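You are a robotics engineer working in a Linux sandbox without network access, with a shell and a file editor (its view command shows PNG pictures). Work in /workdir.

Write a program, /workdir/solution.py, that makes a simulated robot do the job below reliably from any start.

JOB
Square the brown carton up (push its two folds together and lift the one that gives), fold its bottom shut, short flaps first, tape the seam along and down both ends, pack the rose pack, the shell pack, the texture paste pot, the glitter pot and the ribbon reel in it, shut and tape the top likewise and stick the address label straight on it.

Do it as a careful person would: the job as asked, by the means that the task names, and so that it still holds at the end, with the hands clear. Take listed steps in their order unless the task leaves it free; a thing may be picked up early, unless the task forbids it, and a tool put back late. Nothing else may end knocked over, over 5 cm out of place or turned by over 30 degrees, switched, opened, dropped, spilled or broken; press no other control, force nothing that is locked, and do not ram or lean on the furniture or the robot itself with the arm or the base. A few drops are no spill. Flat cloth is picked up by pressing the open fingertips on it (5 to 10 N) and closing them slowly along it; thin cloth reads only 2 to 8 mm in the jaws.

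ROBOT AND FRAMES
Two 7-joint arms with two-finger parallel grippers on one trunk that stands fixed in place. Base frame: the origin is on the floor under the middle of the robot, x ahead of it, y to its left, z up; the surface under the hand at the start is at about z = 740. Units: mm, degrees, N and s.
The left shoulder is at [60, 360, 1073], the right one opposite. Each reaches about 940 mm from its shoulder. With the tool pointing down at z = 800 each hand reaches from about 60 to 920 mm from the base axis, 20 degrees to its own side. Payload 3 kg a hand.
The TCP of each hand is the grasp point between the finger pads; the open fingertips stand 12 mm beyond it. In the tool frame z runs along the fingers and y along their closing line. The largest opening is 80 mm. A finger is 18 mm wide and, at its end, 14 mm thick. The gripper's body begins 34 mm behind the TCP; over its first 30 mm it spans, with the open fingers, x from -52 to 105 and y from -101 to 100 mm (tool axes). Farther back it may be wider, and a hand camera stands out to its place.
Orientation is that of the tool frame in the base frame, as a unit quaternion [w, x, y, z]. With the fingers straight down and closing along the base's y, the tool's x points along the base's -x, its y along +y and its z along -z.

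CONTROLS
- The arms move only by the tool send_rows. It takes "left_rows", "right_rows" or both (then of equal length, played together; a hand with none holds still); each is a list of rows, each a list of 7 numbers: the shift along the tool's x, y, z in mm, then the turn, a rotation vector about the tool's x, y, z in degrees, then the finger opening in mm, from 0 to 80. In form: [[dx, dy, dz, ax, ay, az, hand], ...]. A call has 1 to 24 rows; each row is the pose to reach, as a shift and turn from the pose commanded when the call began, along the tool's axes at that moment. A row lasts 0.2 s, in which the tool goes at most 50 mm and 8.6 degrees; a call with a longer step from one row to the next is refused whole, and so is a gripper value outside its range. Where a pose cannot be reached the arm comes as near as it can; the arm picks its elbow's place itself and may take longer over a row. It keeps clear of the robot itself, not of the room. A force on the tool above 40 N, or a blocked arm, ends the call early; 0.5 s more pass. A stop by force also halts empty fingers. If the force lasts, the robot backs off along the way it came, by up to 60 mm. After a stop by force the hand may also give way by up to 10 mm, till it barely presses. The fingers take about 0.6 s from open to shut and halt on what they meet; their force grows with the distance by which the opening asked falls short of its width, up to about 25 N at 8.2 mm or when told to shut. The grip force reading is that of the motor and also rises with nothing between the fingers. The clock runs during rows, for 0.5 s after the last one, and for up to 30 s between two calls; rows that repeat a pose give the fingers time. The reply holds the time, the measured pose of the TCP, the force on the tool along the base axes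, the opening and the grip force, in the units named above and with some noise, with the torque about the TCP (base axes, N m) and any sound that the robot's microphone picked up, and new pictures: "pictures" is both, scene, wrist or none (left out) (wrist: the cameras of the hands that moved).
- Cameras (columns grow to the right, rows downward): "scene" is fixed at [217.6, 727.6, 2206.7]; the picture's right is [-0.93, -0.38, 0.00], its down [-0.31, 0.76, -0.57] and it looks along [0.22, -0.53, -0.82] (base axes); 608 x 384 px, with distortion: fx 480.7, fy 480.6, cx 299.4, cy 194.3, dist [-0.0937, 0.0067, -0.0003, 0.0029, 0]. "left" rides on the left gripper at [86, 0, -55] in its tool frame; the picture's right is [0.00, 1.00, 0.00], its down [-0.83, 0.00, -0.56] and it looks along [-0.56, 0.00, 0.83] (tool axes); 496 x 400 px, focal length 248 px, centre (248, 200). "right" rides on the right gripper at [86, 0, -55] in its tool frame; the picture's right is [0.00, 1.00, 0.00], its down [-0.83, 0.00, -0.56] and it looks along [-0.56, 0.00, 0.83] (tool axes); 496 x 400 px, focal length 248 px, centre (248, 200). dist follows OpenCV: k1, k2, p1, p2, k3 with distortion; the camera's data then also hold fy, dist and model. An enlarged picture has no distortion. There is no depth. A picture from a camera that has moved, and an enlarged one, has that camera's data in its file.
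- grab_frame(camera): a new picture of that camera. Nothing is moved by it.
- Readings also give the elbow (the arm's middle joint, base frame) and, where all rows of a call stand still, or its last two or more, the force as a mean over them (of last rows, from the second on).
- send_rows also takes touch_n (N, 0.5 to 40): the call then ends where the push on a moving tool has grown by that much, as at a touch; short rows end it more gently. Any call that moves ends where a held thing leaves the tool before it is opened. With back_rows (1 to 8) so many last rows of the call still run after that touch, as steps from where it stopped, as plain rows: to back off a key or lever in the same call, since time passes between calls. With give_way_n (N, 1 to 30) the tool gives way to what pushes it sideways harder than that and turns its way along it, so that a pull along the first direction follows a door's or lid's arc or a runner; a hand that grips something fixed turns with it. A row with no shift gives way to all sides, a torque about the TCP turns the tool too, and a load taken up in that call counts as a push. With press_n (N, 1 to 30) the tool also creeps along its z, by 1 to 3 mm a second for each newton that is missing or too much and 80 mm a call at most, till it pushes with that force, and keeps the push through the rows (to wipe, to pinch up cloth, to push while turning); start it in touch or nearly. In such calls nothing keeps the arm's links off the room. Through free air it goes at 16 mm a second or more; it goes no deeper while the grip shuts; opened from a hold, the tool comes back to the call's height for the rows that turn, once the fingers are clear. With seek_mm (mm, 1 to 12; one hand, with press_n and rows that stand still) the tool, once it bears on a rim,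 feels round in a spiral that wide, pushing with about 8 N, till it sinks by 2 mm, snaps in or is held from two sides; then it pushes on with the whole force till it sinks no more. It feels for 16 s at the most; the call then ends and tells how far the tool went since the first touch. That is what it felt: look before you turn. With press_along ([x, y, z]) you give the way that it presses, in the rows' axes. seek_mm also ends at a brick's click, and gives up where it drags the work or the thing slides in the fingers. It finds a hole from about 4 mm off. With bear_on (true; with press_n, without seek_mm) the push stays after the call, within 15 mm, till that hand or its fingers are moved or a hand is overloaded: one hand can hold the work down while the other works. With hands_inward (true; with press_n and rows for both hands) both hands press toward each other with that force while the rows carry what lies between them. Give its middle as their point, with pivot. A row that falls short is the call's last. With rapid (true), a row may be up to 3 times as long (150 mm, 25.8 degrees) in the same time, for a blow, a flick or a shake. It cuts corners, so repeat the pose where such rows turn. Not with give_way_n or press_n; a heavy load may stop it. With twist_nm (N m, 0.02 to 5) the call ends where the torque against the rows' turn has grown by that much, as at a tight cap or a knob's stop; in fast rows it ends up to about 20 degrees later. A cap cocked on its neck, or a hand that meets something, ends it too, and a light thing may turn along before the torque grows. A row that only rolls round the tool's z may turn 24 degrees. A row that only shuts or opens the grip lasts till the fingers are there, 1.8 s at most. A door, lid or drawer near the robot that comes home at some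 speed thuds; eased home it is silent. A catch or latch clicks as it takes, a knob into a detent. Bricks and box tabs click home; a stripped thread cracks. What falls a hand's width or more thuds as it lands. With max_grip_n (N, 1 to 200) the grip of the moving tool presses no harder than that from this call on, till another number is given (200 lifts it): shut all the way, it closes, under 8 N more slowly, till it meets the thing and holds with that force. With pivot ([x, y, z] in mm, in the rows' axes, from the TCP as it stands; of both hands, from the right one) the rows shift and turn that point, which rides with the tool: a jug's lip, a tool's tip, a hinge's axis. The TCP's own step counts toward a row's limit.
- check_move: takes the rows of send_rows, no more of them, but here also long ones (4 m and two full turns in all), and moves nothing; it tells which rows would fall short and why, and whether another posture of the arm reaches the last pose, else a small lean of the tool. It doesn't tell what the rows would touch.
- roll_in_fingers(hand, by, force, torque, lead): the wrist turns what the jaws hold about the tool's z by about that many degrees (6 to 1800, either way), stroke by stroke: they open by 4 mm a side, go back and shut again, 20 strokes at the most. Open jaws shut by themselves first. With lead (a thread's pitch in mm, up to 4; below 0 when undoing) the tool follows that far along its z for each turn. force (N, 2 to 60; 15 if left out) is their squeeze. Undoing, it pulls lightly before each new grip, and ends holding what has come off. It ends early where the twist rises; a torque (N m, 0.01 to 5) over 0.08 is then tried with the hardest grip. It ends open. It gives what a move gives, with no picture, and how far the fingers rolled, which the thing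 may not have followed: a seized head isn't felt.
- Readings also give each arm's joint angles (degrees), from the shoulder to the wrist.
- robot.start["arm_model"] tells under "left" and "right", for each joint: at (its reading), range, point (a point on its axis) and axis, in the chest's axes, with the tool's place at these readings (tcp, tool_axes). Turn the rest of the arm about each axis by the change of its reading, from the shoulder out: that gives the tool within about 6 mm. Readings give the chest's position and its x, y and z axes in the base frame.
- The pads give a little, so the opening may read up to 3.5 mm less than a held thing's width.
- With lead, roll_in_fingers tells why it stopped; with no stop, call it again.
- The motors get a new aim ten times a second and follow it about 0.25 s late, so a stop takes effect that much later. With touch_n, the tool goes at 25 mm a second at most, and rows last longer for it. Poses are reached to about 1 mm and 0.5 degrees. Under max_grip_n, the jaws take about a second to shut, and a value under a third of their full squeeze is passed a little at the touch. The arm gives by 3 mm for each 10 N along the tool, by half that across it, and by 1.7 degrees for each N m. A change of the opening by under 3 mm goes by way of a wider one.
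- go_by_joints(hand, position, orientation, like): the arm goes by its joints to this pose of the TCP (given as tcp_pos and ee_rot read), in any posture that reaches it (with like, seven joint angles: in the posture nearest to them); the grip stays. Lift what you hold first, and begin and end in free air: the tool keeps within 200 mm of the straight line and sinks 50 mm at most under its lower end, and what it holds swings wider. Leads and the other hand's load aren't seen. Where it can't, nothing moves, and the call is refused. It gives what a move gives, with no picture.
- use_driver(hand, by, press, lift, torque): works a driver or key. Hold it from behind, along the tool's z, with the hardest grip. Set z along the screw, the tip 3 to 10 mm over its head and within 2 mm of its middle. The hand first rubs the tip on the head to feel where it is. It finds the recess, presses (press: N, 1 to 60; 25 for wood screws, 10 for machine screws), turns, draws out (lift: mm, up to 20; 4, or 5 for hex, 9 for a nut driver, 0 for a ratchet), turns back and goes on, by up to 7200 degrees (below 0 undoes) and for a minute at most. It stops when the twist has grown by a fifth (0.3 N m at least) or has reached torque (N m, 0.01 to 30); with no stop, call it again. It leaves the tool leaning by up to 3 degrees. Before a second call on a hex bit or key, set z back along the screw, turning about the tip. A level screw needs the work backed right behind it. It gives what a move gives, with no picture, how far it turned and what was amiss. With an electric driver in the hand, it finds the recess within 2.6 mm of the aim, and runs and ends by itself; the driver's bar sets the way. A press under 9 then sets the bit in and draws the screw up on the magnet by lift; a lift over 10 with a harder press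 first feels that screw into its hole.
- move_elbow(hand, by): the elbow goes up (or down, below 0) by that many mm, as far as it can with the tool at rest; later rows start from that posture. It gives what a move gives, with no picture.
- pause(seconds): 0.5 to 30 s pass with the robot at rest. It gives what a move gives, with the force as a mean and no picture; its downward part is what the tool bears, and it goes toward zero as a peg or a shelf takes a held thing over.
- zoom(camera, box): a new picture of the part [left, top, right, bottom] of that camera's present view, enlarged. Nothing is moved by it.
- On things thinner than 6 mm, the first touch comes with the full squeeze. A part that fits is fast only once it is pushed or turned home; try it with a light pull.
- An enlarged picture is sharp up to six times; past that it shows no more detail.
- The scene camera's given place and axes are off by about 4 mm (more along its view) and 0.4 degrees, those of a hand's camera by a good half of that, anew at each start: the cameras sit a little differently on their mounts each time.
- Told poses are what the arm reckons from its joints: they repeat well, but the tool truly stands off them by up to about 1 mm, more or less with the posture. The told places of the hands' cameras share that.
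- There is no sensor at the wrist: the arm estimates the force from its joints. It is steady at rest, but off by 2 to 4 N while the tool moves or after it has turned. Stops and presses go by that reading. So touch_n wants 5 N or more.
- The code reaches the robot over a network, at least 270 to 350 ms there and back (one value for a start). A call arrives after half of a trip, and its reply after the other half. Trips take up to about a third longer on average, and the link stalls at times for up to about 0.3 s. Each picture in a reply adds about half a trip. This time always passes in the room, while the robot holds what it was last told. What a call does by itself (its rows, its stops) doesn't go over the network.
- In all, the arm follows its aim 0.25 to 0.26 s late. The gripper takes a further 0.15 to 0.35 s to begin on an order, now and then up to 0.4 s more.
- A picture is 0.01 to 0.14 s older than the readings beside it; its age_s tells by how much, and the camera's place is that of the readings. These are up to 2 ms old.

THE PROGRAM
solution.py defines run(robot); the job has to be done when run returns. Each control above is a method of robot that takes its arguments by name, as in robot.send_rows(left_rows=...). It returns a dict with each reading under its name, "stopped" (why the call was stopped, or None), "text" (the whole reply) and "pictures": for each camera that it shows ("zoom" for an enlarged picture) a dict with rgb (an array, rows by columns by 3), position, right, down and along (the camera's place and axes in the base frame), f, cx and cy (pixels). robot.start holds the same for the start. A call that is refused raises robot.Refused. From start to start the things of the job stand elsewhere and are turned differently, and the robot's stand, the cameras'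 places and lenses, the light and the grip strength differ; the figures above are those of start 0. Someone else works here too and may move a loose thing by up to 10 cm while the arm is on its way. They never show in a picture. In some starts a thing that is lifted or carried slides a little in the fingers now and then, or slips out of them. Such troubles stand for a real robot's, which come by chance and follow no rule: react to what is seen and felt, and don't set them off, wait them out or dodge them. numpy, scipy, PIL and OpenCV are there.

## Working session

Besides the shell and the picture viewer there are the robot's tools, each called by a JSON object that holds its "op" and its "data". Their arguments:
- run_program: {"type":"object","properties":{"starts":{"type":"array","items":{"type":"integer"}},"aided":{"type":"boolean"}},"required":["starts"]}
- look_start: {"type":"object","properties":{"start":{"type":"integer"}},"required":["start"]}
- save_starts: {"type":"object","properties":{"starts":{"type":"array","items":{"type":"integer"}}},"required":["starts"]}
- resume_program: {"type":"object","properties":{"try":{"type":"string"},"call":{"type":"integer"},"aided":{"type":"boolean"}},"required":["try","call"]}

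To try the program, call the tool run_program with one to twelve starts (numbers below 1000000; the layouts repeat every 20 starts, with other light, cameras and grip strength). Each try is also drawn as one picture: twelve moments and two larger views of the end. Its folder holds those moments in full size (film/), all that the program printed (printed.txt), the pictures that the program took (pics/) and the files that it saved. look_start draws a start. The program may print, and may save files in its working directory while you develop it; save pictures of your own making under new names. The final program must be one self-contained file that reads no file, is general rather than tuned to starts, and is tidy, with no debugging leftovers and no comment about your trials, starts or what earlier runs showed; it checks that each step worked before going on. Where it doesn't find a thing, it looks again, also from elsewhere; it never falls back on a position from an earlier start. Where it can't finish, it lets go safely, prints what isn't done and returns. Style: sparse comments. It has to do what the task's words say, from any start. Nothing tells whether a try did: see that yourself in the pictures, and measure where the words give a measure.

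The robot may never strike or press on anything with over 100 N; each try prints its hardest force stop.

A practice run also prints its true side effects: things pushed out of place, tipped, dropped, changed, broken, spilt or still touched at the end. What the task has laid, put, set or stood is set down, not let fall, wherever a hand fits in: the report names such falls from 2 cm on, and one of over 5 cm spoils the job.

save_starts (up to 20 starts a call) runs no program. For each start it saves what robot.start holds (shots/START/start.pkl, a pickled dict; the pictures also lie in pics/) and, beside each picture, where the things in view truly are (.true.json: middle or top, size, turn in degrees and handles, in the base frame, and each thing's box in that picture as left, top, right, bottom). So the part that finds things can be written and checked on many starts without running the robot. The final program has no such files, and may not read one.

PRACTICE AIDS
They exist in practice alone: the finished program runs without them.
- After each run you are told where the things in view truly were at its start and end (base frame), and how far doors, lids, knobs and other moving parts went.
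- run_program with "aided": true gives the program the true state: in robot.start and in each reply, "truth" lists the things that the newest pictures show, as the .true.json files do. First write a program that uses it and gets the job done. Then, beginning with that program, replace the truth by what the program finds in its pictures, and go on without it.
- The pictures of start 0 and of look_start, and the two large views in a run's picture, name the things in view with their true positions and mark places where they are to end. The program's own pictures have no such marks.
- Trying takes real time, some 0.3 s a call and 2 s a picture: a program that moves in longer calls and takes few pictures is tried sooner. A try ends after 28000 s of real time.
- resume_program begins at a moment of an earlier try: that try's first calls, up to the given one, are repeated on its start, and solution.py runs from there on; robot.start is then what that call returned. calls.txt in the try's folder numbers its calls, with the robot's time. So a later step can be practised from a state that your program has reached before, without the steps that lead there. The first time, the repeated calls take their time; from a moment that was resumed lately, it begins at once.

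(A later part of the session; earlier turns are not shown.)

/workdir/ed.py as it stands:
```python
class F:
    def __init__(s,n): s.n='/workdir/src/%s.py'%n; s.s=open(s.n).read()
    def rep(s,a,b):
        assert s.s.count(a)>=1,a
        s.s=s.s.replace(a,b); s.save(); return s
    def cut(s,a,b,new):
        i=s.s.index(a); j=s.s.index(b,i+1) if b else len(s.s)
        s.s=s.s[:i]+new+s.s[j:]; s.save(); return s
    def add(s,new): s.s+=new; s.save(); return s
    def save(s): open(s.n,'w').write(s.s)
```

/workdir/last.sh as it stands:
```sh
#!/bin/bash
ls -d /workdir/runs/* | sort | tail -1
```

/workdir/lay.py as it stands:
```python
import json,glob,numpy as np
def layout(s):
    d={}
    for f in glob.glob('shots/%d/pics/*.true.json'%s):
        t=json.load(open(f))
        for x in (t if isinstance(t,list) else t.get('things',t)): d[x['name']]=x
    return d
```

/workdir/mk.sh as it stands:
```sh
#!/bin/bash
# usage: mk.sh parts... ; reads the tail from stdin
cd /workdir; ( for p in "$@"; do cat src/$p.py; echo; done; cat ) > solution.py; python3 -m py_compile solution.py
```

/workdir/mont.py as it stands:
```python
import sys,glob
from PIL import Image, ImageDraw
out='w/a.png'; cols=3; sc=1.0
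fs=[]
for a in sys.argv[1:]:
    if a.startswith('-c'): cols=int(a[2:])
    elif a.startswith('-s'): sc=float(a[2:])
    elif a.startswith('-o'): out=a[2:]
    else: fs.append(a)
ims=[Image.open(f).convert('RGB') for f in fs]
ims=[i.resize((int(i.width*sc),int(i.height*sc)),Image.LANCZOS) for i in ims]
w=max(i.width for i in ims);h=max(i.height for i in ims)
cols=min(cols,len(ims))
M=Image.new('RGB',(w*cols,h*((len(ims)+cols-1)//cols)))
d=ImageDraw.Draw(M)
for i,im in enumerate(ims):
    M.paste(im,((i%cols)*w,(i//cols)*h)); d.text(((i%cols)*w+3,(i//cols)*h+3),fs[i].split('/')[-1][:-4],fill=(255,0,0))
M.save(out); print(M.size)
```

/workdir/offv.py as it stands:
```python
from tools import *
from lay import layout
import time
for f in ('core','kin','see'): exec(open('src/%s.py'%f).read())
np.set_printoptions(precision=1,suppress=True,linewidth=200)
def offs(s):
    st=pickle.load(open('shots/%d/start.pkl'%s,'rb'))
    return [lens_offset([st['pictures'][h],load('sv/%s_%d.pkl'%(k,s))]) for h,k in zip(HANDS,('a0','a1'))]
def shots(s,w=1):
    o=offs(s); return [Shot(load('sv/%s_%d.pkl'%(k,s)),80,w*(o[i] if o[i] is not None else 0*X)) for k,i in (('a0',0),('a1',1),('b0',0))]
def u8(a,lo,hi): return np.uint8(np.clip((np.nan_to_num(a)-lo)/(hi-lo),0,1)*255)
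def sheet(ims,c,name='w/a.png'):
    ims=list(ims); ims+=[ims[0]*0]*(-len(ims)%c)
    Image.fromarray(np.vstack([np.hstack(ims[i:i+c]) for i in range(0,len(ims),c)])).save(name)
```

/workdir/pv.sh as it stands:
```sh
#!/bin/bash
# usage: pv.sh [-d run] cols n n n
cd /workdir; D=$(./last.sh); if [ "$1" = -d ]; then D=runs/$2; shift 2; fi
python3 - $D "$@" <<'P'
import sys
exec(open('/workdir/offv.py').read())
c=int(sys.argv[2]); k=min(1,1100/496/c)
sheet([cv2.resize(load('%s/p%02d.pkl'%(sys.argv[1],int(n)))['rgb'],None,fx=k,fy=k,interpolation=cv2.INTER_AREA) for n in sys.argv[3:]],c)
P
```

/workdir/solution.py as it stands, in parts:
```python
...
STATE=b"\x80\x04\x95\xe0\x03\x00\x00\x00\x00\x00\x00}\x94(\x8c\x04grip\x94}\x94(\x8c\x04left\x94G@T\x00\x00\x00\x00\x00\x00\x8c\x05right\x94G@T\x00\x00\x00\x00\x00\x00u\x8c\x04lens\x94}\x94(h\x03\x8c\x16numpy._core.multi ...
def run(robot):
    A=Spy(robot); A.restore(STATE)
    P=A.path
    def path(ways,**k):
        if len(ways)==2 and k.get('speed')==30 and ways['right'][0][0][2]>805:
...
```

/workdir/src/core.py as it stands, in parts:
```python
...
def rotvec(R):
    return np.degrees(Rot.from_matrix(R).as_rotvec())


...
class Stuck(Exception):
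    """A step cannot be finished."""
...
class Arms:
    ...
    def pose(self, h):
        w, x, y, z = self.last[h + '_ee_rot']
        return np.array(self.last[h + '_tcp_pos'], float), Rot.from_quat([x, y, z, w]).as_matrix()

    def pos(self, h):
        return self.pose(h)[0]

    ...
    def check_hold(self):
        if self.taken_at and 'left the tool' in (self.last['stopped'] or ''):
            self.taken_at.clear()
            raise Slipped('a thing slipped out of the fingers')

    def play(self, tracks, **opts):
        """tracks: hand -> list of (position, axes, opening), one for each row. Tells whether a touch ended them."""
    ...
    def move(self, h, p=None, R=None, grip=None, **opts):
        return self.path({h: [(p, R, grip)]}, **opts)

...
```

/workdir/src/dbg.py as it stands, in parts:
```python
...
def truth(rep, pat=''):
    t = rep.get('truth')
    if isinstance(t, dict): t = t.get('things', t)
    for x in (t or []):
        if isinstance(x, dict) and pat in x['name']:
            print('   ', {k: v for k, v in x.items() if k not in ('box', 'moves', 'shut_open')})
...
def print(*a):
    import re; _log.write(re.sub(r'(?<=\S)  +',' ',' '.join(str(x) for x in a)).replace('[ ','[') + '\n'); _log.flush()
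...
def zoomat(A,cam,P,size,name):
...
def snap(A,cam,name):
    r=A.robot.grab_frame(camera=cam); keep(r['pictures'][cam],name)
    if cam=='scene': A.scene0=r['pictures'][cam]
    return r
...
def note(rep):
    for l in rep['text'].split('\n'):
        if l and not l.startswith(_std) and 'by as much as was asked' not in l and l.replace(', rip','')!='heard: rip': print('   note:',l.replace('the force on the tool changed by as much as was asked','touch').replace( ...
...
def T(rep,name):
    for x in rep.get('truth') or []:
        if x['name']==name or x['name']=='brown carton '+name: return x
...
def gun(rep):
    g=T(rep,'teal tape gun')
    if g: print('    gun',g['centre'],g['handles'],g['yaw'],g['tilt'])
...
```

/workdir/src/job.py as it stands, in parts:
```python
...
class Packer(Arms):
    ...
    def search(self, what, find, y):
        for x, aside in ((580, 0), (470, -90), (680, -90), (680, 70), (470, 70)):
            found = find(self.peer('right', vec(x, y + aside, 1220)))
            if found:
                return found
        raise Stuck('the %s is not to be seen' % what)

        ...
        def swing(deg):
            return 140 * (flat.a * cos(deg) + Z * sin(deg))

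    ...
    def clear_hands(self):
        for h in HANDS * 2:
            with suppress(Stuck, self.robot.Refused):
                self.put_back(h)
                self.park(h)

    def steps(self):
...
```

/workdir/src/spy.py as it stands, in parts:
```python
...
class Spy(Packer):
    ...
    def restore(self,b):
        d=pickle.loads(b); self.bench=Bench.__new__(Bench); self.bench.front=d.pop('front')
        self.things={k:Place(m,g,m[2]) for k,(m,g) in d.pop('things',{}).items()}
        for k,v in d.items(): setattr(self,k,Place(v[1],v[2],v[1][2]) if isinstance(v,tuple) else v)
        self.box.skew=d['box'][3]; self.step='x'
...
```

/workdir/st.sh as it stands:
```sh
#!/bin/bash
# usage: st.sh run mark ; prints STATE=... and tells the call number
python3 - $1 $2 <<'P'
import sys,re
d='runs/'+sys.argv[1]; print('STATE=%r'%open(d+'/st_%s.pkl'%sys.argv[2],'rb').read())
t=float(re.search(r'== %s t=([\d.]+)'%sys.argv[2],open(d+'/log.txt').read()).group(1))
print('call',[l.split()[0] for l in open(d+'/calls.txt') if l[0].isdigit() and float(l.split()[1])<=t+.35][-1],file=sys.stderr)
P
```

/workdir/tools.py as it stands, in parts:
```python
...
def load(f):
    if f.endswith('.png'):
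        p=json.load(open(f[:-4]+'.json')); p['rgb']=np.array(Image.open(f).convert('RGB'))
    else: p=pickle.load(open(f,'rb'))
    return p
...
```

{"op": "resume_program", "data": {"try": "050_start1", "call": 24, "aided": true}}

```text
start 1: the program ran to its end; ended at 130 s after 58 calls; force stops 0; side effects: none; picture: runs/051_start1/film.png
truly, at the start (base frame, mm): brown carton middle [657.0, -148.0, 742.0], turned -114.0 degrees; rose pack middle [599.0, 88.0, 761.0], turned 86.0 degrees; brown carton inside top [616.0, -130.0, 813.0], turned -114.0 degrees; shell pack middle [607.0, 208.0, 759.0], turned 86.0 degrees; texture paste pot middle [507.0, 74.0, 766.0], turned 86.0 degrees; glitter pot middle [513.0, 154.0, 765.0], turned 86.0 degrees; ribbon reel middle [518.0, 234.0, 759.0], turned 86.0 degrees; address label middle [708.0, 75.0, 815.0], turned -83.0 degrees; brown carton back wall middle [600.0, -276.0, 751.0], turned to 178.0 degrees (shut 90.0, open 0.0); brown carton back bottom flap middle [521.0, -241.0, 751.0], turned to 0.0 degrees (shut 90.0, open 0.0); brown carton right wall middle [588.0, -304.0, 744.0], turned to 2.0 degrees (shut 90.0, open 0.0); brown carton front bottom flap middle [578.0, -113.0, 742.0], turned to 0.0 degrees (shut 90.0, open 0.0); brown carton left wall middle [669.0, -121.0, 748.0], turned to 2.0 degrees (shut 90.0, open 0.0); brown carton right bottom flap middle [512.0, -270.0, 744.0], turned to -0.0 degrees (shut 90.0, open 0.0); brown carton left bottom flap middle [594.0, -87.0, 748.0], turned to 0.0 degrees (shut 90.0, open 0.0); brown carton back top flap middle [679.0, -311.0, 751.0], turned to 0.0 degrees (shut 90.0, open 0.0)
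truly, at the end (base frame, mm): brown carton middle [523.0, -200.0, 742.0], turned -89.0 degrees; rose pack middle [599.0, 88.0, 761.0], turned 86.0 degrees; shell pack middle [607.0, 208.0, 759.0], turned 86.0 degrees; texture paste pot middle [507.0, 74.0, 766.0], turned 86.0 degrees; glitter pot middle [513.0, 154.0, 765.0], turned 86.0 degrees; ribbon reel middle [518.0, 234.0, 759.0], turned 86.0 degrees; address label middle [708.0, 75.0, 815.0], turned -83.0 degrees; brown carton back top flap middle [609.0, -213.0, 885.0], turned to 0.0 degrees (shut 90.0, open 0.0); brown carton back wall middle [523.0, -215.0, 885.0], turned to 96.5 degrees (shut 90.0, open 0.0); brown carton back bottom flap middle [437.0, -217.0, 885.0], turned to 0.0 degrees (shut 90.0, open 0.0); brown carton right top flap middle [608.0, -308.0, 813.0], turned to -0.0 degrees (shut 90.0, open 0.0); brown carton right wall middle [525.0, -309.0, 813.0], turned to 83.5 degrees (shut 90.0, open 0.0); brown carton left top flap middle [603.0, -104.0, 813.0], turned to 0.0 degrees (shut 90.0, open 0.0); brown carton left wall middle [521.0, -106.0, 813.0], turned to 83.5 degrees (shut 90.0, open 0.0); brown carton right bottom flap middle [443.0, -311.0, 813.0], turned to -0.0 degrees (shut 90.0, open 0.0); brown carton left bottom flap middle [438.0, -108.0, 813.0], turned to 0.0 degrees (shut 90.0, open 0.0)
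truly, parts that move: brown carton back wall turns from 90 (shut) to 0 (open) degrees: 178 at the start, 45 to 178 on the way, 96.5 at the end; brown carton back bottom flap turns from 90 (shut) to 0 (open) degrees: 0 at the start, 0 to 0 on the way, 0 at the end; brown carton right wall turns from 90 (shut) to 0 (open) degrees: 2 at the start, 2 to 135 on the way, 83.5 at the end; brown carton front bottom flap turns from 90 (shut) to 0 (open) degrees: 0 at the start, 0 to 0.1 on the way, 0.1 at the end; brown carton left wall turns from 90 (shut) to 0 (open) degrees: 2 at the start, 2 to 135 on the way, 83.5 at the end; brown carton right bottom flap turns from 90 (shut) to 0 (open) degrees: -0 at the start, -0 to -0 on the way, -0 at the end; brown carton left bottom flap turns from 90 (shut) to 0 (open) degrees: 0 at the start, 0 to 0 on the way, 0 at the end; brown carton back top flap turns from 90 (shut) to 0 (open) degrees: 0 at the start, 0 to 0 on the way, 0 at the end
```

```bash
cd /workdir; grep -v "^{\|{'name" runs/051_start1/log.txt | cut -c1-150 | sed -n 4,42p; grep -o "'now': [0-9.]*" runs/051_start1/log.txt | tr '\n' ' ';  python3 mont.py -c4 -s0.55 runs/051_start1/z0[1-8].png
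```

```text
  . 4 t54 square:677 | l [516 -100 753] F[-1 0 0] w0.0
  . 5 t55 square:679 | l [516 -100 754] F[0 0 0] w0.0
  . 6 t58 square:680 | r [526 -416 768] F[-1 -2 -2] w70.3
  . 7 t61 square:683 | r [527 -407 770] F[0 -20 -1] w74.5
  . 8 t62 square:686 | l [517 -91 753] F[-2 21 4] w0.0 | r [527 -404 770] F[0 -24 -1] w75.5
  . 9 t63 square:686 | l [517 -91 753] F[-1 21 4] w0.0 | r [527 -404 780] F[0 -23 2] w75.3
  . 10 t65 square:686 | l [517 -91 753] F[-1 21 4] w0.0 | r [527 -400 799] F[0 -18 3] w74.2
  . 11 t67 square:686 | l [517 -91 754] F[-2 19 4] w0.0 | r [527 -402 808] F[1 -20 4] w66.0
  . 13 t69 square:686 | l [517 -90 754] F[-2 20 5] w0.0 | r [527 -400 814] F[-1 -17 3] w65.3
  . 15 t71 square:686 | l [517 -91 754] F[-2 18 4] w0.0 | r [527 -399 822] F[1 -13 1] w64.5
  . 17 t73 square:686 | l [517 -93 754] F[0 14 2] w0.0 | r [526 -398 828] F[1 -11 1] w64.0
  . 19 t75 square:686 | l [517 -93 754] F[-2 13 1] w0.0 | r [527 -396 839] F[0 -12 5] w52.4
  . 21 t78 square:686 | l [517 -93 754] F[-1 12 2] w0.0 | r [526 -390 848] F[0 -9 4] w51.9
  . 23 t80 square:686 | l [515 -95 754] F[-1 8 1] w0.0 | r [526 -384 858] F[0 -6 3] w51.4
  . 25 t82 square:686 | l [516 -96 754] F[-2 5 1] w0.0 | r [525 -379 866] F[0 -4 1] w50.7
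  . 27 t84 square:686 | l [516 -96 754] F[-2 5 0] w0.0 | r [525 -372 872] F[0 -5 2] w40.6
  . 29 t86 square:686 | l [516 -96 754] F[-1 5 1] w0.0 | r [525 -366 878] F[0 -4 0] w40.3
  . 31 t88 square:686 | l [515 -96 755] F[-1 5 0] w0.0 | r [524 -359 883] F[-1 -4 0] w40.2
  . 33 t90 square:686 | l [516 -96 755] F[-1 4 -1] w0.0 | r [524 -352 889] F[-1 -4 0] w40.0
  . 35 t92 square:686 | l [515 -96 755] F[-2 3 -1] w0.0 | r [524 -344 893] F[-1 -3 1] w40.2
  . 37 t95 square:686 | l [516 -95 755] F[0 3 -2] w0.0 | r [523 -335 895] F[-1 -3 1] w40.0
  . 39 t97 square:686 | l [515 -96 755] F[-2 2 -1] w0.0 | r [523 -328 899] F[-1 -3 1] w40.0
  . 41 t99 square:686 | l [515 -95 755] F[-1 2 -1] w0.0 | r [522 -319 902] F[0 -3 1] w40.3
  . 43 t102 square:688 | r [523 -318 897] F[0 -3 0] w40.2
  . 44 t103 square:690 | r [524 -316 897] F[-2 -6 10] w40.6
  . 45 t106 square:691 | l [511 16 884] F[-1 1 0] w0.0
  . 46 t107 square:693 | r [523 -296 899] F[0 -2 9] w39.6
  . 47 t108 square:693 | r [522 -274 899] F[3 -1 7] w39.5
  . 48 t110 square:693 | r [521 -253 895] F[1 -1 6] w39.3
  . 49 t112 square:693 | r [520 -233 888] F[0 -1 2] w39.6
  . 50 t113 square:693 | r [518 -214 877] F[0 -1 2] w39.6
  . 51 t114 square:693 | r [517 -200 867] F[1 -1 0] w39.8
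  . 52 t116 square:693 | r [519 -189 861] F[1 -4 9] w40.2
  . 53 t121 square:694 | r [522 -311 959] F[-1 0 -1] w39.6
  . 54 t123 square/park/rise:557 | l [510 19 1059] F[0 1 0] w0.0
  . 55 t126 square/park/ready:148 | l [410 360 1121] F[2 -1 0] w0.0
  . 56 t127 see_box/peer/rise:557 | r [521 -311 1042] F[0 -1 -1] w39.6
  . 57 t129 see_box/peer/ready:148 | r [576 -215 1042] F[0 -1 -2] w79.7
  p17 right square/see_box/see_box
'now': 18.9 'now': 22.0 'now': 25.2 'now': 28.3 'now': 34.5 'now': 39.2 'now': 44.5 'now': 48.9 'now': 55.3 'now': 58.9 'now': 62.7 'now': 65.1 'now': 69.0 'now': 72.3 'now': 76.2 'now': 77.9 (1088, 440)
```

View /workdir/w/a.png

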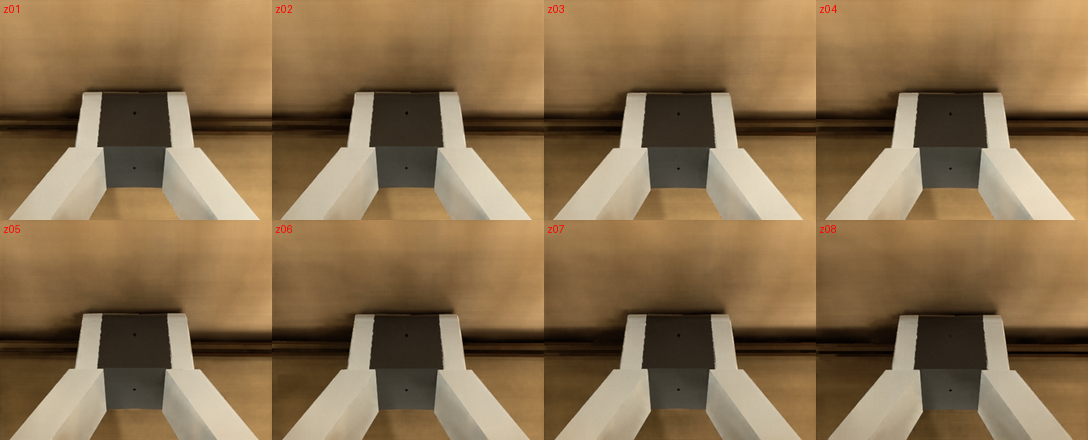

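```bash
cd /workdir; (./st.sh 050_start1 slide; cat <<'E'
def run(robot):
    A=Spy(robot); A.restore(STATE); A.grip={'left':0,'right':62}
    for k in range(2):
        r=zoomat(A,'left',A.pos('left')-10*Z,60+60*k,'z%02d'%k); truth(r,'brown carton left wall'); print(T(r,'brown carton')); print(r['text'])
        A.last=robot.pause(seconds=1)
    snap(A,'scene','x'); r=zoomat(A,'scene',A.pos('left')-100*Y,400,'z03'); truth(r,'brown carton right wall')
E
) | ./mk.sh core kin see job dbg spy
```

```text
call 24
```

{"op": "resume_program", "data": {"try": "050_start1", "call": 35, "aided": true}}

```text
start 1: the program ran to its end; ended at 72 s after 6 calls; force stops 1, the hardest at 40 N; side effects: ck carton back is still touched; ck carton left is still touched; picture: runs/052_start1/film.png
truly, at the start (base frame, mm): brown carton middle [657.0, -148.0, 742.0], turned -114.0 degrees; rose pack middle [599.0, 88.0, 761.0], turned 86.0 degrees; brown carton inside top [616.0, -130.0, 813.0], turned -114.0 degrees; shell pack middle [607.0, 208.0, 759.0], turned 86.0 degrees; texture paste pot middle [507.0, 74.0, 766.0], turned 86.0 degrees; glitter pot middle [513.0, 154.0, 765.0], turned 86.0 degrees; ribbon reel middle [518.0, 234.0, 759.0], turned 86.0 degrees; address label middle [708.0, 75.0, 815.0], turned -83.0 degrees; brown carton back wall middle [600.0, -276.0, 751.0], turned to 178.0 degrees (shut 90.0, open 0.0); brown carton back bottom flap middle [521.0, -241.0, 751.0], turned to 0.0 degrees (shut 90.0, open 0.0); brown carton right wall middle [588.0, -304.0, 744.0], turned to 2.0 degrees (shut 90.0, open 0.0); brown carton front bottom flap middle [578.0, -113.0, 742.0], turned to 0.0 degrees (shut 90.0, open 0.0); brown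 carton left wall middle [669.0, -121.0, 748.0], turned to 2.0 degrees (shut 90.0, open 0.0); brown carton right bottom flap middle [512.0, -270.0, 744.0], turned to -0.0 degrees (shut 90.0, open 0.0); brown carton left bottom flap middle [594.0, -87.0, 748.0], turned to 0.0 degrees (shut 90.0, open 0.0); brown carton back top flap middle [679.0, -311.0, 751.0], turned to 0.0 degrees (shut 90.0, open 0.0)
truly, at the end (base frame, mm): brown carton middle [530.0, -199.0, 745.0], turned -89.0 degrees; rose pack middle [599.0, 88.0, 761.0], turned 86.0 degrees; brown carton inside top [486.0, -198.0, 816.0], turned -89.0 degrees; shell pack middle [607.0, 208.0, 759.0], turned 86.0 degrees; texture paste pot middle [507.0, 74.0, 766.0], turned 86.0 degrees; glitter pot middle [513.0, 154.0, 765.0], turned 86.0 degrees; ribbon reel middle [518.0, 234.0, 759.0], turned 86.0 degrees; address label middle [708.0, 75.0, 815.0], turned -83.0 degrees; brown carton right wall middle [532.0, -364.0, 775.0], turned to 21.0 degrees (shut 90.0, open 0.0); brown carton back wall middle [532.0, -328.0, 802.0], turned to 159.0 degrees (shut 90.0, open 0.0); brown carton left wall middle [530.0, -163.0, 772.0], turned to 21.0 degrees (shut 90.0, open 0.0); brown carton right bottom flap middle [450.0, -365.0, 774.0], turned to -0.0 degrees (shut 90.0, open 0.0); brown carton right top flap middle [615.0, -363.0, 774.0], turned to -0.0 degrees (shut 90.0, open 0.0); brown carton left bottom flap middle [447.0, -164.0, 772.0], turned to 0.0 degrees (shut 90.0, open 0.0); brown carton back bottom flap middle [445.0, -329.0, 802.0], turned to 0.0 degrees (shut 90.0, open 0.0); brown carton back top flap middle [618.0, -327.0, 802.0], turned to 0.0 degrees (shut 90.0, open 0.0)
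truly, parts that move: brown carton back wall turns from 90 (shut) to 0 (open) degrees: 178 at the start, 159 to 178 on the way, 159 at the end; brown carton back bottom flap turns from 90 (shut) to 0 (open) degrees: 0 at the start, 0 to 0 on the way, 0 at the end; brown carton right wall turns from 90 (shut) to 0 (open) degrees: 2 at the start, 2 to 21 on the way, 21 at the end; brown carton front bottom flap turns from 90 (shut) to 0 (open) degrees: 0 at the start, 0 to 0.1 on the way, 0.1 at the end; brown carton left wall turns from 90 (shut) to 0 (open) degrees: 2 at the start, 2 to 21 on the way, 21 at the end; brown carton right bottom flap turns from 90 (shut) to 0 (open) degrees: -0 at the start, -0 to -0 on the way, -0 at the end; brown carton left bottom flap turns from 90 (shut) to 0 (open) degrees: 0 at the start, 0 to 0 on the way, 0 at the end; brown carton back top flap turns from 90 (shut) to 0 (open) degrees: 0 at the start, 0 to 0 on the way, 0 at the end
```

```bash
cd /workdir; python3 - <<'E'
from ed import F
c=F('core')
c.cut("    def play(","    def path(",'''    def play(self, tracks, jolts=0, **opts):
        """Plays one (position, axes, opening) a row, going on after so many force stops. Tells whether a touch ended it."""
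        for a in range(0, len(next(iter(tracks.values()))), 24):
            rows = {}
            for h, track in tracks.items():
                p0, R0 = self.aim[h]
                rows[h + '_rows'] = [[*map(float, R0.T @ (p - p0)), *map(float, rotvec(R0.T @ R)), float(g)]
                                     for p, R, g in track[a:a + 24]]
            self.last = self.robot.send_rows(**rows, **opts)
            why, short = self.last['stopped'] or '', 'out of reach' in self.last['text']
            for h, track in tracks.items():
                p, R, self.grip[h] = track[a:a + 24][-1]
                self.aim[h] = self.pose(h) if why or short else (p, R)
            self.check_hold()
            if 'as was asked' in why:
                return True
            if 'left the tool' in why or 'limit' in why and jolts > 0:
                done = a + int(re.search(r'row (\\d+)', why).group(1)) - 1
                return self.play(self.rows({h: track[done:] for h, track in tracks.items()}, 25, 20), jolts - 1, **opts)
            if why or short:
                raise Stuck(why or 'a pose is out of reach')
        return False

''')
c.rep('''    def path(self, ways, speed=200.0, spin=40.0, hold=0, **opts):
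        """ways: hand -> waypoints (position, axes, opening; None keeps it), passed at the same moments."""
''','''    def rows(self, ways, speed, spin):
''')
c.rep('''        for h in ways:
            tracks[h] += [tracks[h][-1]] * hold
        return self.play(tracks, **opts)
''','''        return tracks

    def path(self, ways, speed=200.0, spin=40.0, hold=0, **opts):
        """ways: hand -> waypoints (position, axes, opening; None keeps it), passed at the same moments."""
        tracks = {h: track + track[-1:] * hold for h, track in self.rows(ways, speed, spin).items()}
        return self.play(tracks, 2 if speed <= 60 else 0, **opts)
''')
j=F('job')
j.rep("""        for deg in (86, 95, 104, 113, 122, 129, 136):
            self.move('right', hub + swing(deg) * np.interp(deg, (100, 134), (0.96, 0.975)), speed=40)
""","""        self.path({'right': [(hub + swing(deg) * np.interp(deg, (100, 134), (0.96, 0.975)),) for deg in range(88, 138, 7)]},
                  speed=35, hold=8)
""")
E
cat > w/full.py <<'E'
def run(robot):
    A=Spy(robot)
    if steps(A): A.clear_hands()
E
./mk.sh core kin see job dbg spy < w/full.py
```

```text
(no output)
```

{"op": "run_program", "data": {"starts": [1,2], "aided": true}}

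```text
start 1: the program ran to its end; ended at 422 s after 174 calls; force stops 3, the hardest at 46 N; side effects: ck carton right top is still touched; picture: runs/053_start1/film.png
truly, at the start (base frame, mm): brown carton middle [657.0, -148.0, 742.0], turned -114.0 degrees; rose pack middle [599.0, 88.0, 761.0], turned 86.0 degrees; brown carton inside top [616.0, -130.0, 813.0], turned -114.0 degrees; shell pack middle [607.0, 208.0, 759.0], turned 86.0 degrees; texture paste pot middle [507.0, 74.0, 766.0], turned 86.0 degrees; glitter pot middle [513.0, 154.0, 765.0], turned 86.0 degrees; ribbon reel middle [518.0, 234.0, 759.0], turned 86.0 degrees; address label middle [708.0, 75.0, 815.0], turned -83.0 degrees; brown carton back wall middle [600.0, -276.0, 751.0], turned to 178.0 degrees (shut 90.0, open 0.0); brown carton back bottom flap middle [521.0, -241.0, 751.0], turned to 0.0 degrees (shut 90.0, open 0.0); brown carton right wall middle [588.0, -304.0, 744.0], turned to 2.0 degrees (shut 90.0, open 0.0); brown carton front bottom flap middle [578.0, -113.0, 742.0], turned to 0.0 degrees (shut 90.0, open 0.0); brown carton left wall middle [669.0, -121.0, 748.0], turned to 2.0 degrees (shut 90.0, open 0.0); brown carton right bottom flap middle [512.0, -270.0, 744.0], turned to -0.0 degrees (shut 90.0, open 0.0); brown carton left bottom flap middle [594.0, -87.0, 748.0], turned to 0.0 degrees (shut 90.0, open 0.0); brown carton back top flap middle [679.0, -311.0, 751.0], turned to 0.0 degrees (shut 90.0, open 0.0)
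truly, at the end (base frame, mm): brown carton middle [594.0, -305.0, 783.0], turned -167.0 degrees; rose pack middle [599.0, 88.0, 761.0], turned 86.0 degrees; brown carton inside top [576.0, -223.0, 788.0], turned -167.0 degrees; texture paste pot middle [507.0, 74.0, 766.0], turned 86.0 degrees; ribbon reel middle [518.0, 234.0, 759.0], turned 86.0 degrees; address label middle [708.0, 75.0, 815.0], turned -83.0 degrees; brown carton front top flap middle [604.0, -351.0, 855.0], turned to 5.7 degrees (shut 90.0, open 0.0); brown carton right top flap middle [493.0, -317.0, 892.0], turned to 0.5 degrees (shut 90.0, open 0.0); brown carton back top flap middle [579.0, -239.0, 937.0], turned to -1.4 degrees (shut 90.0, open 0.0); brown carton left top flap middle [691.0, -272.0, 892.0], turned to -0.0 degrees (shut 90.0, open 0.0); brown carton right wall middle [482.0, -270.0, 825.0], turned to 90.1 degrees (shut 90.0, open 0.0); brown carton back bottom flap middle [565.0, -172.0, 790.0], turned to 51.8 degrees (shut 90.0, open 0.0); brown carton back wall middle [569.0, -191.0, 866.0], turned to 89.9 degrees (shut 90.0, open 0.0); brown carton left wall middle [681.0, -226.0, 825.0], turned to 90.1 degrees (shut 90.0, open 0.0); brown carton front bottom flap middle [580.0, -242.0, 742.0], turned to 54.8 degrees (shut 90.0, open 0.0); brown carton left bottom flap middle [640.0, -206.0, 785.0], turned to 87.0 degrees (shut 90.0, open 0.0)
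truly, parts that move: brown carton back wall turns from 90 (shut) to 0 (open) degrees: 178 at the start, 45 to 178 on the way, 89.9 at the end; brown carton back bottom flap turns from 90 (shut) to 0 (open) degrees: 0 at the start, -1.5 to 90.3 on the way, 51.8 at the end; brown carton right wall turns from 90 (shut) to 0 (open) degrees: 2 at the start, 2 to 135 on the way, 90.1 at the end; brown carton front bottom flap turns from 90 (shut) to 0 (open) degrees: 0 at the start, -0.9 to 90.3 on the way, 54.8 at the end; brown carton left wall turns from 90 (shut) to 0 (open) degrees: 2 at the start, 2 to 135 on the way, 90.1 at the end; brown carton right bottom flap turns from 90 (shut) to 0 (open) degrees: -0 at the start, -0 to 113.8 on the way, 87.2 at the end; brown carton left bottom flap turns from 90 (shut) to 0 (open) degrees: 0 at the start, 0 to 112.7 on the way, 87 at the end; brown carton back top flap turns from 90 (shut) to 0 (open) degrees: 0 at the start, -7 to 2.5 on the way, -1.4 at the end

start 2: the program ran to its end; ended at 396 s after 174 calls; force stops 3, the hardest at 40 N; side effects: ck carton is still touched; ck carton back is still touched; picture: runs/053_start2/film.png
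truly, at the start (base frame, mm): brown carton middle [667.0, -186.0, 742.0], turned -88.0 degrees; rose pack middle [526.0, 189.0, 761.0], turned -105.0 degrees; brown carton inside top [622.0, -188.0, 813.0], turned -88.0 degrees; shell pack middle [496.0, 73.0, 759.0], turned -105.0 degrees; texture paste pot middle [618.0, 186.0, 766.0], turned -105.0 degrees; glitter pot middle [598.0, 109.0, 765.0], turned -105.0 degrees; ribbon reel middle [578.0, 31.0, 759.0], turned -105.0 degrees; address label middle [735.0, 115.0, 815.0], turned -71.0 degrees; order board middle [555.0, 120.0, 743.0], turned -105.0 degrees; brown carton back bottom flap middle [586.0, -330.0, 751.0], turned to 0.0 degrees (shut 90.0, open 0.0); brown carton right bottom flap middle [591.0, -360.0, 744.0], turned to -0.0 degrees (shut 90.0, open 0.0); brown carton front bottom flap middle [581.0, -190.0, 742.0], turned to 0.0 degrees (shut 90.0, open 0.0); label feeder middle [771.0, 128.0, 777.0], turned -71.0 degrees; brown carton left bottom flap middle [583.0, -160.0, 748.0], turned to 0.0 degrees (shut 90.0, open 0.0); brown carton back wall middle [672.0, -326.0, 751.0], turned to 178.0 degrees (shut 90.0, open 0.0); brown carton right wall middle [674.0, -356.0, 744.0], turned to 2.0 degrees (shut 90.0, open 0.0)
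truly, at the end (base frame, mm): brown carton middle [580.0, -267.0, 830.0], turned -167.0 degrees; brown carton back wall middle [548.0, -127.0, 830.0], turned to 90.4 degrees (shut 90.0, open 0.0); brown carton front top flap middle [580.0, -266.0, 916.0], turned to 1.3 degrees (shut 90.0, open 0.0); brown carton back top flap middle [548.0, -128.0, 917.0], turned to 0.9 degrees (shut 90.0, open 0.0); brown carton left top flap middle [663.0, -174.0, 912.0], turned to 0.0 degrees (shut 90.0, open 0.0); teal tape gun middle [631.0, -529.0, 769.0], turned 1.0 degrees; label feeder middle [771.0, 128.0, 777.0], turned -71.0 degrees; carton leaflet middle [933.0, -232.0, 873.0], turned -91.0 degrees
truly, parts that move: brown carton back bottom flap turns from 90 (shut) to 0 (open) degrees: 0 at the start, -1.5 to 90.3 on the way, 57.6 at the end; brown carton right bottom flap turns from 90 (shut) to 0 (open) degrees: -0 at the start, -0 to 112.9 on the way, 87.6 at the end; brown carton front bottom flap turns from 90 (shut) to 0 (open) degrees: 0 at the start, -1.1 to 89.9 on the way, 57.7 at the end; brown carton left bottom flap turns from 90 (shut) to 0 (open) degrees: 0 at the start, 0 to 113.9 on the way, 87.6 at the end; brown carton back wall turns from 90 (shut) to 0 (open) degrees: 178 at the start, 45 to 178 on the way, 90.4 at the end; brown carton right wall turns from 90 (shut) to 0 (open) degrees: 2 at the start, 2 to 135 on the way, 89.6 at the end; brown carton back top flap turns from 90 (shut) to 0 (open) degrees: 0 at the start, 0 to 1.7 on the way, 0.9 at the end; brown carton front top flap turns from 90 (shut) to 0 (open) degrees: 0 at the start, 0 to 2.5 on the way, 1.3 at the end
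```

```bash
cd /workdir; sed -n '/== fold1/,/== flip/p' runs/053_start1/log.txt | grep -v "rise:\|ready:" | cut -c1-130;  grep -n "note\|FAILED\|==\|moved" runs/053_start2/log.txt | cut -c1-150
```

```text
== fold1 t=215.7
  . 92 t221 tape/take_gun:815 | r [593 -608 917] F[-1 2 1] w79.8
  p12 right tape/take_gun
  . 94 t223 tape/take_gun:819 | r [593 -611 822] F[-1 2 1] w59.8
  . 95 t226 tape/take_gun:820 | r [593 -611 766] F[1 0 -1] w59.8
  . 96 t228 tape/take_gun:822 | r [592 -610 766] F[1 0 0] w22.0
  . 97 t232 tape/take_gun:825 | r [593 -612 1066] F[-1 0 -5] w22.0
  . 98 t237 tape/roll_tape:859 | r [720 -159 1151] F[1 1 -4] w22.0
  . 99 t240 tape/roll_tape/roll:856 | r [715 -160 1041] F[0 1 -4] w22.0
  . 100 t241 tape/roll_tape/roll:856 | r [708 -161 1040] F[1 2 -5] w22.0
  . 101 t243 tape/roll_tape/roll:856 | r [697 -163 1042] F[4 2 -5] w22.1
  . 102 t244 tape/roll_tape/roll:856 | r [696 -164 1042] F[4 2 -5] w22.1
  . 103 t246 tape/roll_tape/roll:856 | r [695 -164 1042] F[5 2 -5] w22.2
  . 104 t248 tape/roll_tape/roll:856 | r [694 -164 1089] F[3 3 -5] w22.4
  . 105 t252 tape/roll_tape/roll:856 | r [589 -181 1111] F[0 1 -4] w22.0
  . 106 t254 tape/roll_tape:870 | r [589 -181 1098] F[1 -1 -1] w22.0
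  . 107 t256 tape/roll_tape/roll:856 | r [588 -180 1098] F[1 1 4] w22.0
  . 108 t258 tape/roll_tape/roll:856 | r [547 -187 1098] F[1 1 5] w22.0
  . 109 t261 tape/roll_tape:875 | l [544 -127 955] F[-4 -1 -1] w59.0
  . 110 t262 tape/roll_tape:876 | l [546 -128 929] F[-2 0 9] w60.1
  . 111 t265 tape/roll_tape/roll:856 | r [484 -198 1092] F[1 1 -2] w22.4
  . 112 t268 tape/roll_tape/roll:856 | r [420 -208 1084] F[1 1 0] w22.6
  . 113 t270 tape/roll_tape/roll:856 | r [354 -220 1075] F[1 0 2] w22.6
  . 114 t273 tape/roll_tape/roll:856 | r [318 -225 1050] F[-2 -1 -2] w22.0
  . 115 t276 tape/roll_tape/roll:856 | r [301 -228 1029] F[0 0 -4] w22.0
  . 116 t277 tape/roll_tape/roll:856 | r [310 -227 1029] F[-1 1 -6] w22.0
  . 117 t279 tape/roll_tape/roll:856 | r [312 -226 1019] F[-2 0 -6] w22.2
  . 118 t281 tape/roll_tape/roll:856 | r [314 -226 1008] F[-2 1 -6] w22.5
  . 119 t283 tape/roll_tape/roll:856 | r [316 -226 999] F[-2 0 -5] w22.8
  . 120 t285 tape/roll_tape/roll:856 | r [318 -226 988] F[-2 0 -4] w23.0
  . 121 t287 tape/roll_tape/roll:856 | r [321 -226 978] F[-2 1 -4] w23.4
  . 122 t289 tape/roll_tape/roll:856 | r [345 -221 1000] F[-2 -1 -3] w23.4
  . 123 t290 tape/roll_tape/roll:856 | r [357 -219 1009] F[-5 -1 -2] w23.4
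  . 124 t292 tape/roll_tape/roll:856 | r [367 -217 1016] F[-6 -2 -1] w23.4
  . 125 t294 tape/roll_tape/roll:856 | r [379 -216 1022] F[-9 -2 1] w23.4
  . 126 t298 tape/roll_tape/roll:856 | r [351 -220 1166] F[0 0 -5] w23.4
  . 127 t299 tape:837 | l [536 -85 1065] F[-1 -1 -1] w59.9
  . 129 t308 tape:839 | r [559 -420 1101] F[1 -1 -5] w22.0
  . 131 t313 tape/put_back:801 | r [593 -611 796] F[0 -2 -2] w22.0
  . 132 t316 tape/put_back:802 | r [593 -610 767] F[-1 0 -1] w22.0
  . 133 t318 tape/put_back:804 | r [593 -611 765] F[-1 1 0] w47.1
  . 134 t321 tape/put_back:805 | r [591 -611 1020] F[0 1 0] w47.1
  p13 right tape/see_box/see_box
     w145 true [566. -180. 861.] az 13 up 1.00 th 92 kb=53 lb=89 rb=88 fb=50 ERR [-1.3 0.5] 0.3 skew 3.0
  p14 right tape
  p15 right tape
== tape1 t=331.8
  p16 right turn_over/see_box/see_box
     w145 true [566. -180. 861.] az 13 up 1.00 th 92 kb=53 lb=89 rb=88 fb=50 ERR [-0.5 0.4] 0.3 skew 3.0
  . 145 t344 tip_over/ready/jump:138 JUMP | l [514 -29 1068] F[4 -5 0] w59.9
  . 146 t346 turn_over/tip_over/both:710 | l [529 -83 860] F[3 -6 1] w49.9 | r [576 -283 858] F[-1 2 0] w50.1
  . 147 t348 turn_over/tip_over/both:710 | l [533 -98 860] F[2 1 2] w49.9 | r [573 -269 860] F[1 -4 0] w50.1
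  . 148 t354 turn_over/tip_over/both:710 | l [544 -102 923] F[5 1 0] w49.8 | r [551 -278 924] F[-2 -5 0] w50.1
  . 149 t356 turn_over/tip_over/both:710 | l [546 -104 866] F[5 1 0] w49.8 | r [546 -280 868] F[-2 -4 0] w50.1
  . 150 t358 turn_over/tip_over/both:710 | l [546 -103 857] F[4 2 2] w49.8 | r [546 -280 859] F[-2 -5 4] w49.8
  . 151 t361 turn_over/tip_over/both:710 | l [544 -34 1058] F[4 -5 1] w49.9 | r [550 -351 1057] F[-1 3 1] w50.1
  p17 right turn_over/see_box/see_box
     w143 true [547. -192. 843.] az 102 up -0.00 th 90 kb=51 lb=87 fb=50 ERR [-35.3 0.8] 78.4 skew 1.5
  . 157 t379 turn_over/tip_over/both:710 | l [521 -88 841] F[3 -5 1] w49.9 | r [523 -293 842] F[1 3 1] w50.1
  . 158 t381 turn_over/tip_over/both:710 | l [522 -102 841] F[1 4 2] w49.8 | r [523 -278 842] F[1 -7 0] w50.1
  . 159 t387 turn_over/tip_over/both:710 | l [526 -105 881] F[3 3 2] w50.1 | r [560 -278 884] F[1 -7 2] w49.8
  . 160 t389 turn_over/tip_over/both:710 | l [527 -106 823] F[4 2 4] w49.9 | r [566 -278 826] F[4 -6 3] w50.1
  . 161 t390 turn_over/tip_over/both:710 | l [528 -106 813] F[3 4 2] w50.1 | r [566 -278 815] F[3 -8 3] w50.1
  . 162 t394 turn_over/tip_over/both:710 | l [512 -38 1056] F[6 -5 1] w49.9 | r [583 -346 1057] F[0 3 0] w50.1
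  p18 right turn_over/see_box/see_box
     w172 true [564. -185. 829.] az -167 up -1.00 th 90 lb=88 ERR [-15.7 -4.3] 0.0 skew 1.0
== flip t=401.7
6:== survey t=4.4
32:== slide t=44.2
44:   note: stopped in row 6 (left hand): the force on the tool passed its limit at 40 N (the readings are from after the stop); the commanded pose is
46:   note: stopped in row 3 (left hand): the force on the tool passed its limit at 40 N (the readings are from after the stop); the commanded pose is
63:== square t=104.7
85:== stand t=152.9
119:== fold1 t=226.0
170:== tape1 t=336.4
192:   note: stopped in row 6 (left hand): the force on the tool passed its limit at 40 N (the readings are from after the stop); the commanded pose i
193:FAILED flip Stuck('stopped in row 6 (left hand): the force on the tool passed its limit at 40 N (the readings are from after the stop); the comman
```

```bash
cd /workdir; ./pv.sh -d 053_start1 4 12 13 14 15; cp w/a.png w/b.png; sed -n '/== fold1/,/== tape1/p' runs/053_start2/log.txt | grep -v "rise:\|ready:" | cut -c1-130 | sed -n 4,22p; grep -n "roll\|grip_force" runs/044_start0/log.txt | head -8
```

```text
  . 107 t234 tape/take_gun:819 | r [585 -546 824] F[1 0 1] w60.1
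  . 108 t237 tape/take_gun:820 | r [585 -546 769] F[0 0 -1] w60.1
  . 109 t240 tape/take_gun:822 | r [585 -546 769] F[0 0 -1] w22.0
  . 110 t243 tape/take_gun:825 | r [586 -547 1068] F[0 0 -4] w22.0
  . 111 t248 tape/roll_tape:859 | r [721 -167 1151] F[-1 -4 -4] w22.0
  . 112 t251 tape/roll_tape/roll:856 | r [716 -168 1042] F[-2 -4 -4] w22.0
  . 113 t252 tape/roll_tape/roll:856 | r [709 -169 1041] F[-1 -3 -4] w22.0
  . 114 t254 tape/roll_tape/roll:856 | r [699 -171 1041] F[4 -4 -3] w22.1
  . 115 t256 tape/roll_tape/roll:856 | r [698 -171 1090] F[2 -3 -4] w22.1
  . 116 t260 tape/roll_tape/roll:856 | r [590 -189 1112] F[0 -5 -5] w22.0
  . 117 t262 tape/roll_tape:870 | r [590 -188 1097] F[0 1 0] w22.0
  . 118 t264 tape/roll_tape/roll:856 | r [590 -189 1096] F[0 1 5] w22.0
  . 119 t266 tape/roll_tape/roll:856 | r [550 -196 1096] F[0 2 5] w22.0
  . 120 t269 tape/roll_tape:875 | l [544 -137 955] F[-4 2 -2] w59.4
  . 121 t271 tape/roll_tape:876 | l [546 -137 928] F[-1 2 9] w60.1
  . 122 t273 tape/roll_tape/roll:856 | r [486 -206 1091] F[-1 1 2] w22.5
  . 123 t276 tape/roll_tape/roll:856 | r [422 -216 1084] F[-1 1 1] w22.4
  . 124 t278 tape/roll_tape/roll:856 | r [356 -226 1076] F[0 1 1] w22.3
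  . 125 t281 tape/roll_tape/roll:856 | r [319 -233 1052] F[-7 0 4] w22.0
20:    roll [130 0 0] [3.6 -2.1 -2.6] 0
21:    roll [123 0 0] [4.1 -2.4 -3.1] 0
22:    roll [111. 0. 0.] [7.8 -1.5 -2.7] 0
24:    roll [111. 48. 0.] [7.4 -0.9 -2.3] 0
25:    roll [96 78 30] [4.2 -2. -4.5] 0
26:    roll [96. 66.7 30. ] [-2. 0.8 3.3] 0
27:    roll [55. 66.7 30. ] [-0.4 1.3 3.2] 0
28:    roll [5. 66.6 35. ] [-0.6 0.9 2.4] 0
```

View /workdir/w/b.png

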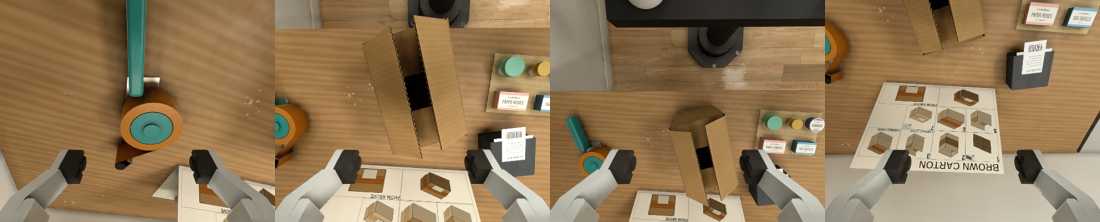

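```bash
cd /workdir; grep -n "take_gun$" runs/053_start2/log.txt; python3 - <<'E'
exec(open('/workdir/offv.py').read())
ims=[]
for f in ('036_start0/p07','053_start1/p12','053_start2/p12'):
    p=load('runs/%s.pkl'%f); print([ (x['name'],x['centre'],x.get('size'),x.get('handles'),x['yaw']) for x in p['truth'] if 'tape' in x['name']])
    ims.append(cv2.resize(np.asarray(p['rgb'])[110:330,170:330],None,fx=2.3,fy=2.3,interpolation=cv2.INTER_CUBIC))
sheet(ims,3)
E
grep -n "heard" runs/036_start0/log.txt runs/02*/log.txt runs/03[0-4]*/log.txt | head -30
```

```text
122:  p14 right tape/take_gun
[('teal tape gun', [771.0, -632.0, 769.0], [307.0, 125.0, 58.0], [[686.0, -676.0, 769.0]], 17.0)]
[('teal tape gun', [625.0, -584.0, 769.0], [307.0, 125.0, 58.0], [[539.0, -625.0, 769.0]], 15.0)]
[]
runs/036_start0/log.txt:62:   note: heard: snap
runs/023_start5/log.txt:7:   note: heard: rip
runs/023_start5/log.txt:9:   note: heard: rip
runs/023_start5/log.txt:13:   note: heard: rip
runs/023_start5/log.txt:21:   note: heard: rip, snap, rip
runs/024_start5/log.txt:11:   note: heard: snap
runs/025_start5/log.txt:8:   note: heard: rip, rip
runs/025_start5/log.txt:10:   note: heard: rip
runs/025_start5/log.txt:12:   note: heard: rip
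runs/025_start5/log.txt:17:   note: heard: rip
runs/025_start5/log.txt:20:   note: heard: rip
runs/025_start5/log.txt:22:   note: heard: rip
runs/025_start5/log.txt:24:   note: heard: rip
runs/028_start5/log.txt:17:   note: heard: rip
runs/028_start5/log.txt:19:   note: heard: rip
runs/028_start5/log.txt:21:   note: heard: rip
runs/028_start5/log.txt:28:   note: heard: rip, rip, rip
runs/028_start5/log.txt:33:   note: heard: rip
runs/028_start5/log.txt:41:   note: heard: snap
runs/030_start5/log.txt:9:   note: heard: snap
runs/031_start5/log.txt:14:   note: heard: snap
runs/032_start5/log.txt:4:   note: heard: rip
runs/032_start5/log.txt:6:   note: heard: rip
runs/032_start5/log.txt:9:   note: heard: rip
runs/032_start5/log.txt:20:   note: heard: snap
```

View /workdir/w/a.png

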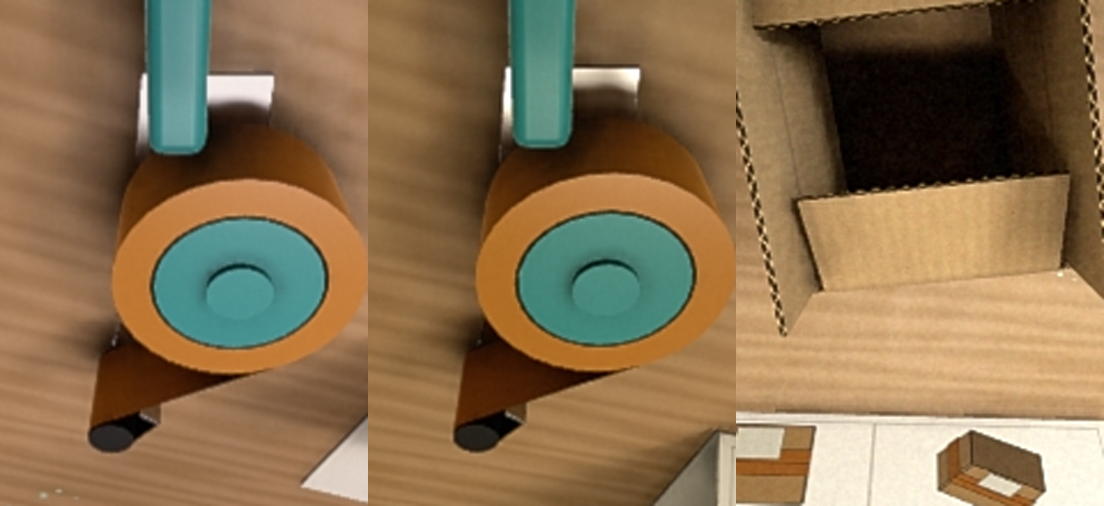

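```bash
cd /workdir; python3 - <<'E'
from ed import F
F('dbg').rep(" and l.replace(', rip','')!='heard: rip'"," and not l.startswith('heard')")
F('spy').rep("print('  .',t); note(r)","print('  .',t,*[l for l in r['text'].split('\\n') if l.startswith('heard')]); note(r)")
E
(./st.sh 053_start2 fold1; cat <<'E'
def run(robot):
    A=Spy(robot); A.restore(STATE); snap(A,'scene','x')
    P=A.path; n=[0]
    def path(ways,**k):
        r=P(ways,**k)
        if k.get('spin')==20 and n[0]<8:
            n[0]+=1; p,R=A.pose('right')
            gun(zoomat(A,'scene',p-179.5*R[:,0],260,'z%02d'%n[0]))
        if n[0]==8: raise Stuck('x')
        return r
    A.path=path
    steps(A,'tape1','tape1')
E
) | ./mk.sh core kin see job dbg spy
```

```text
call 103
```

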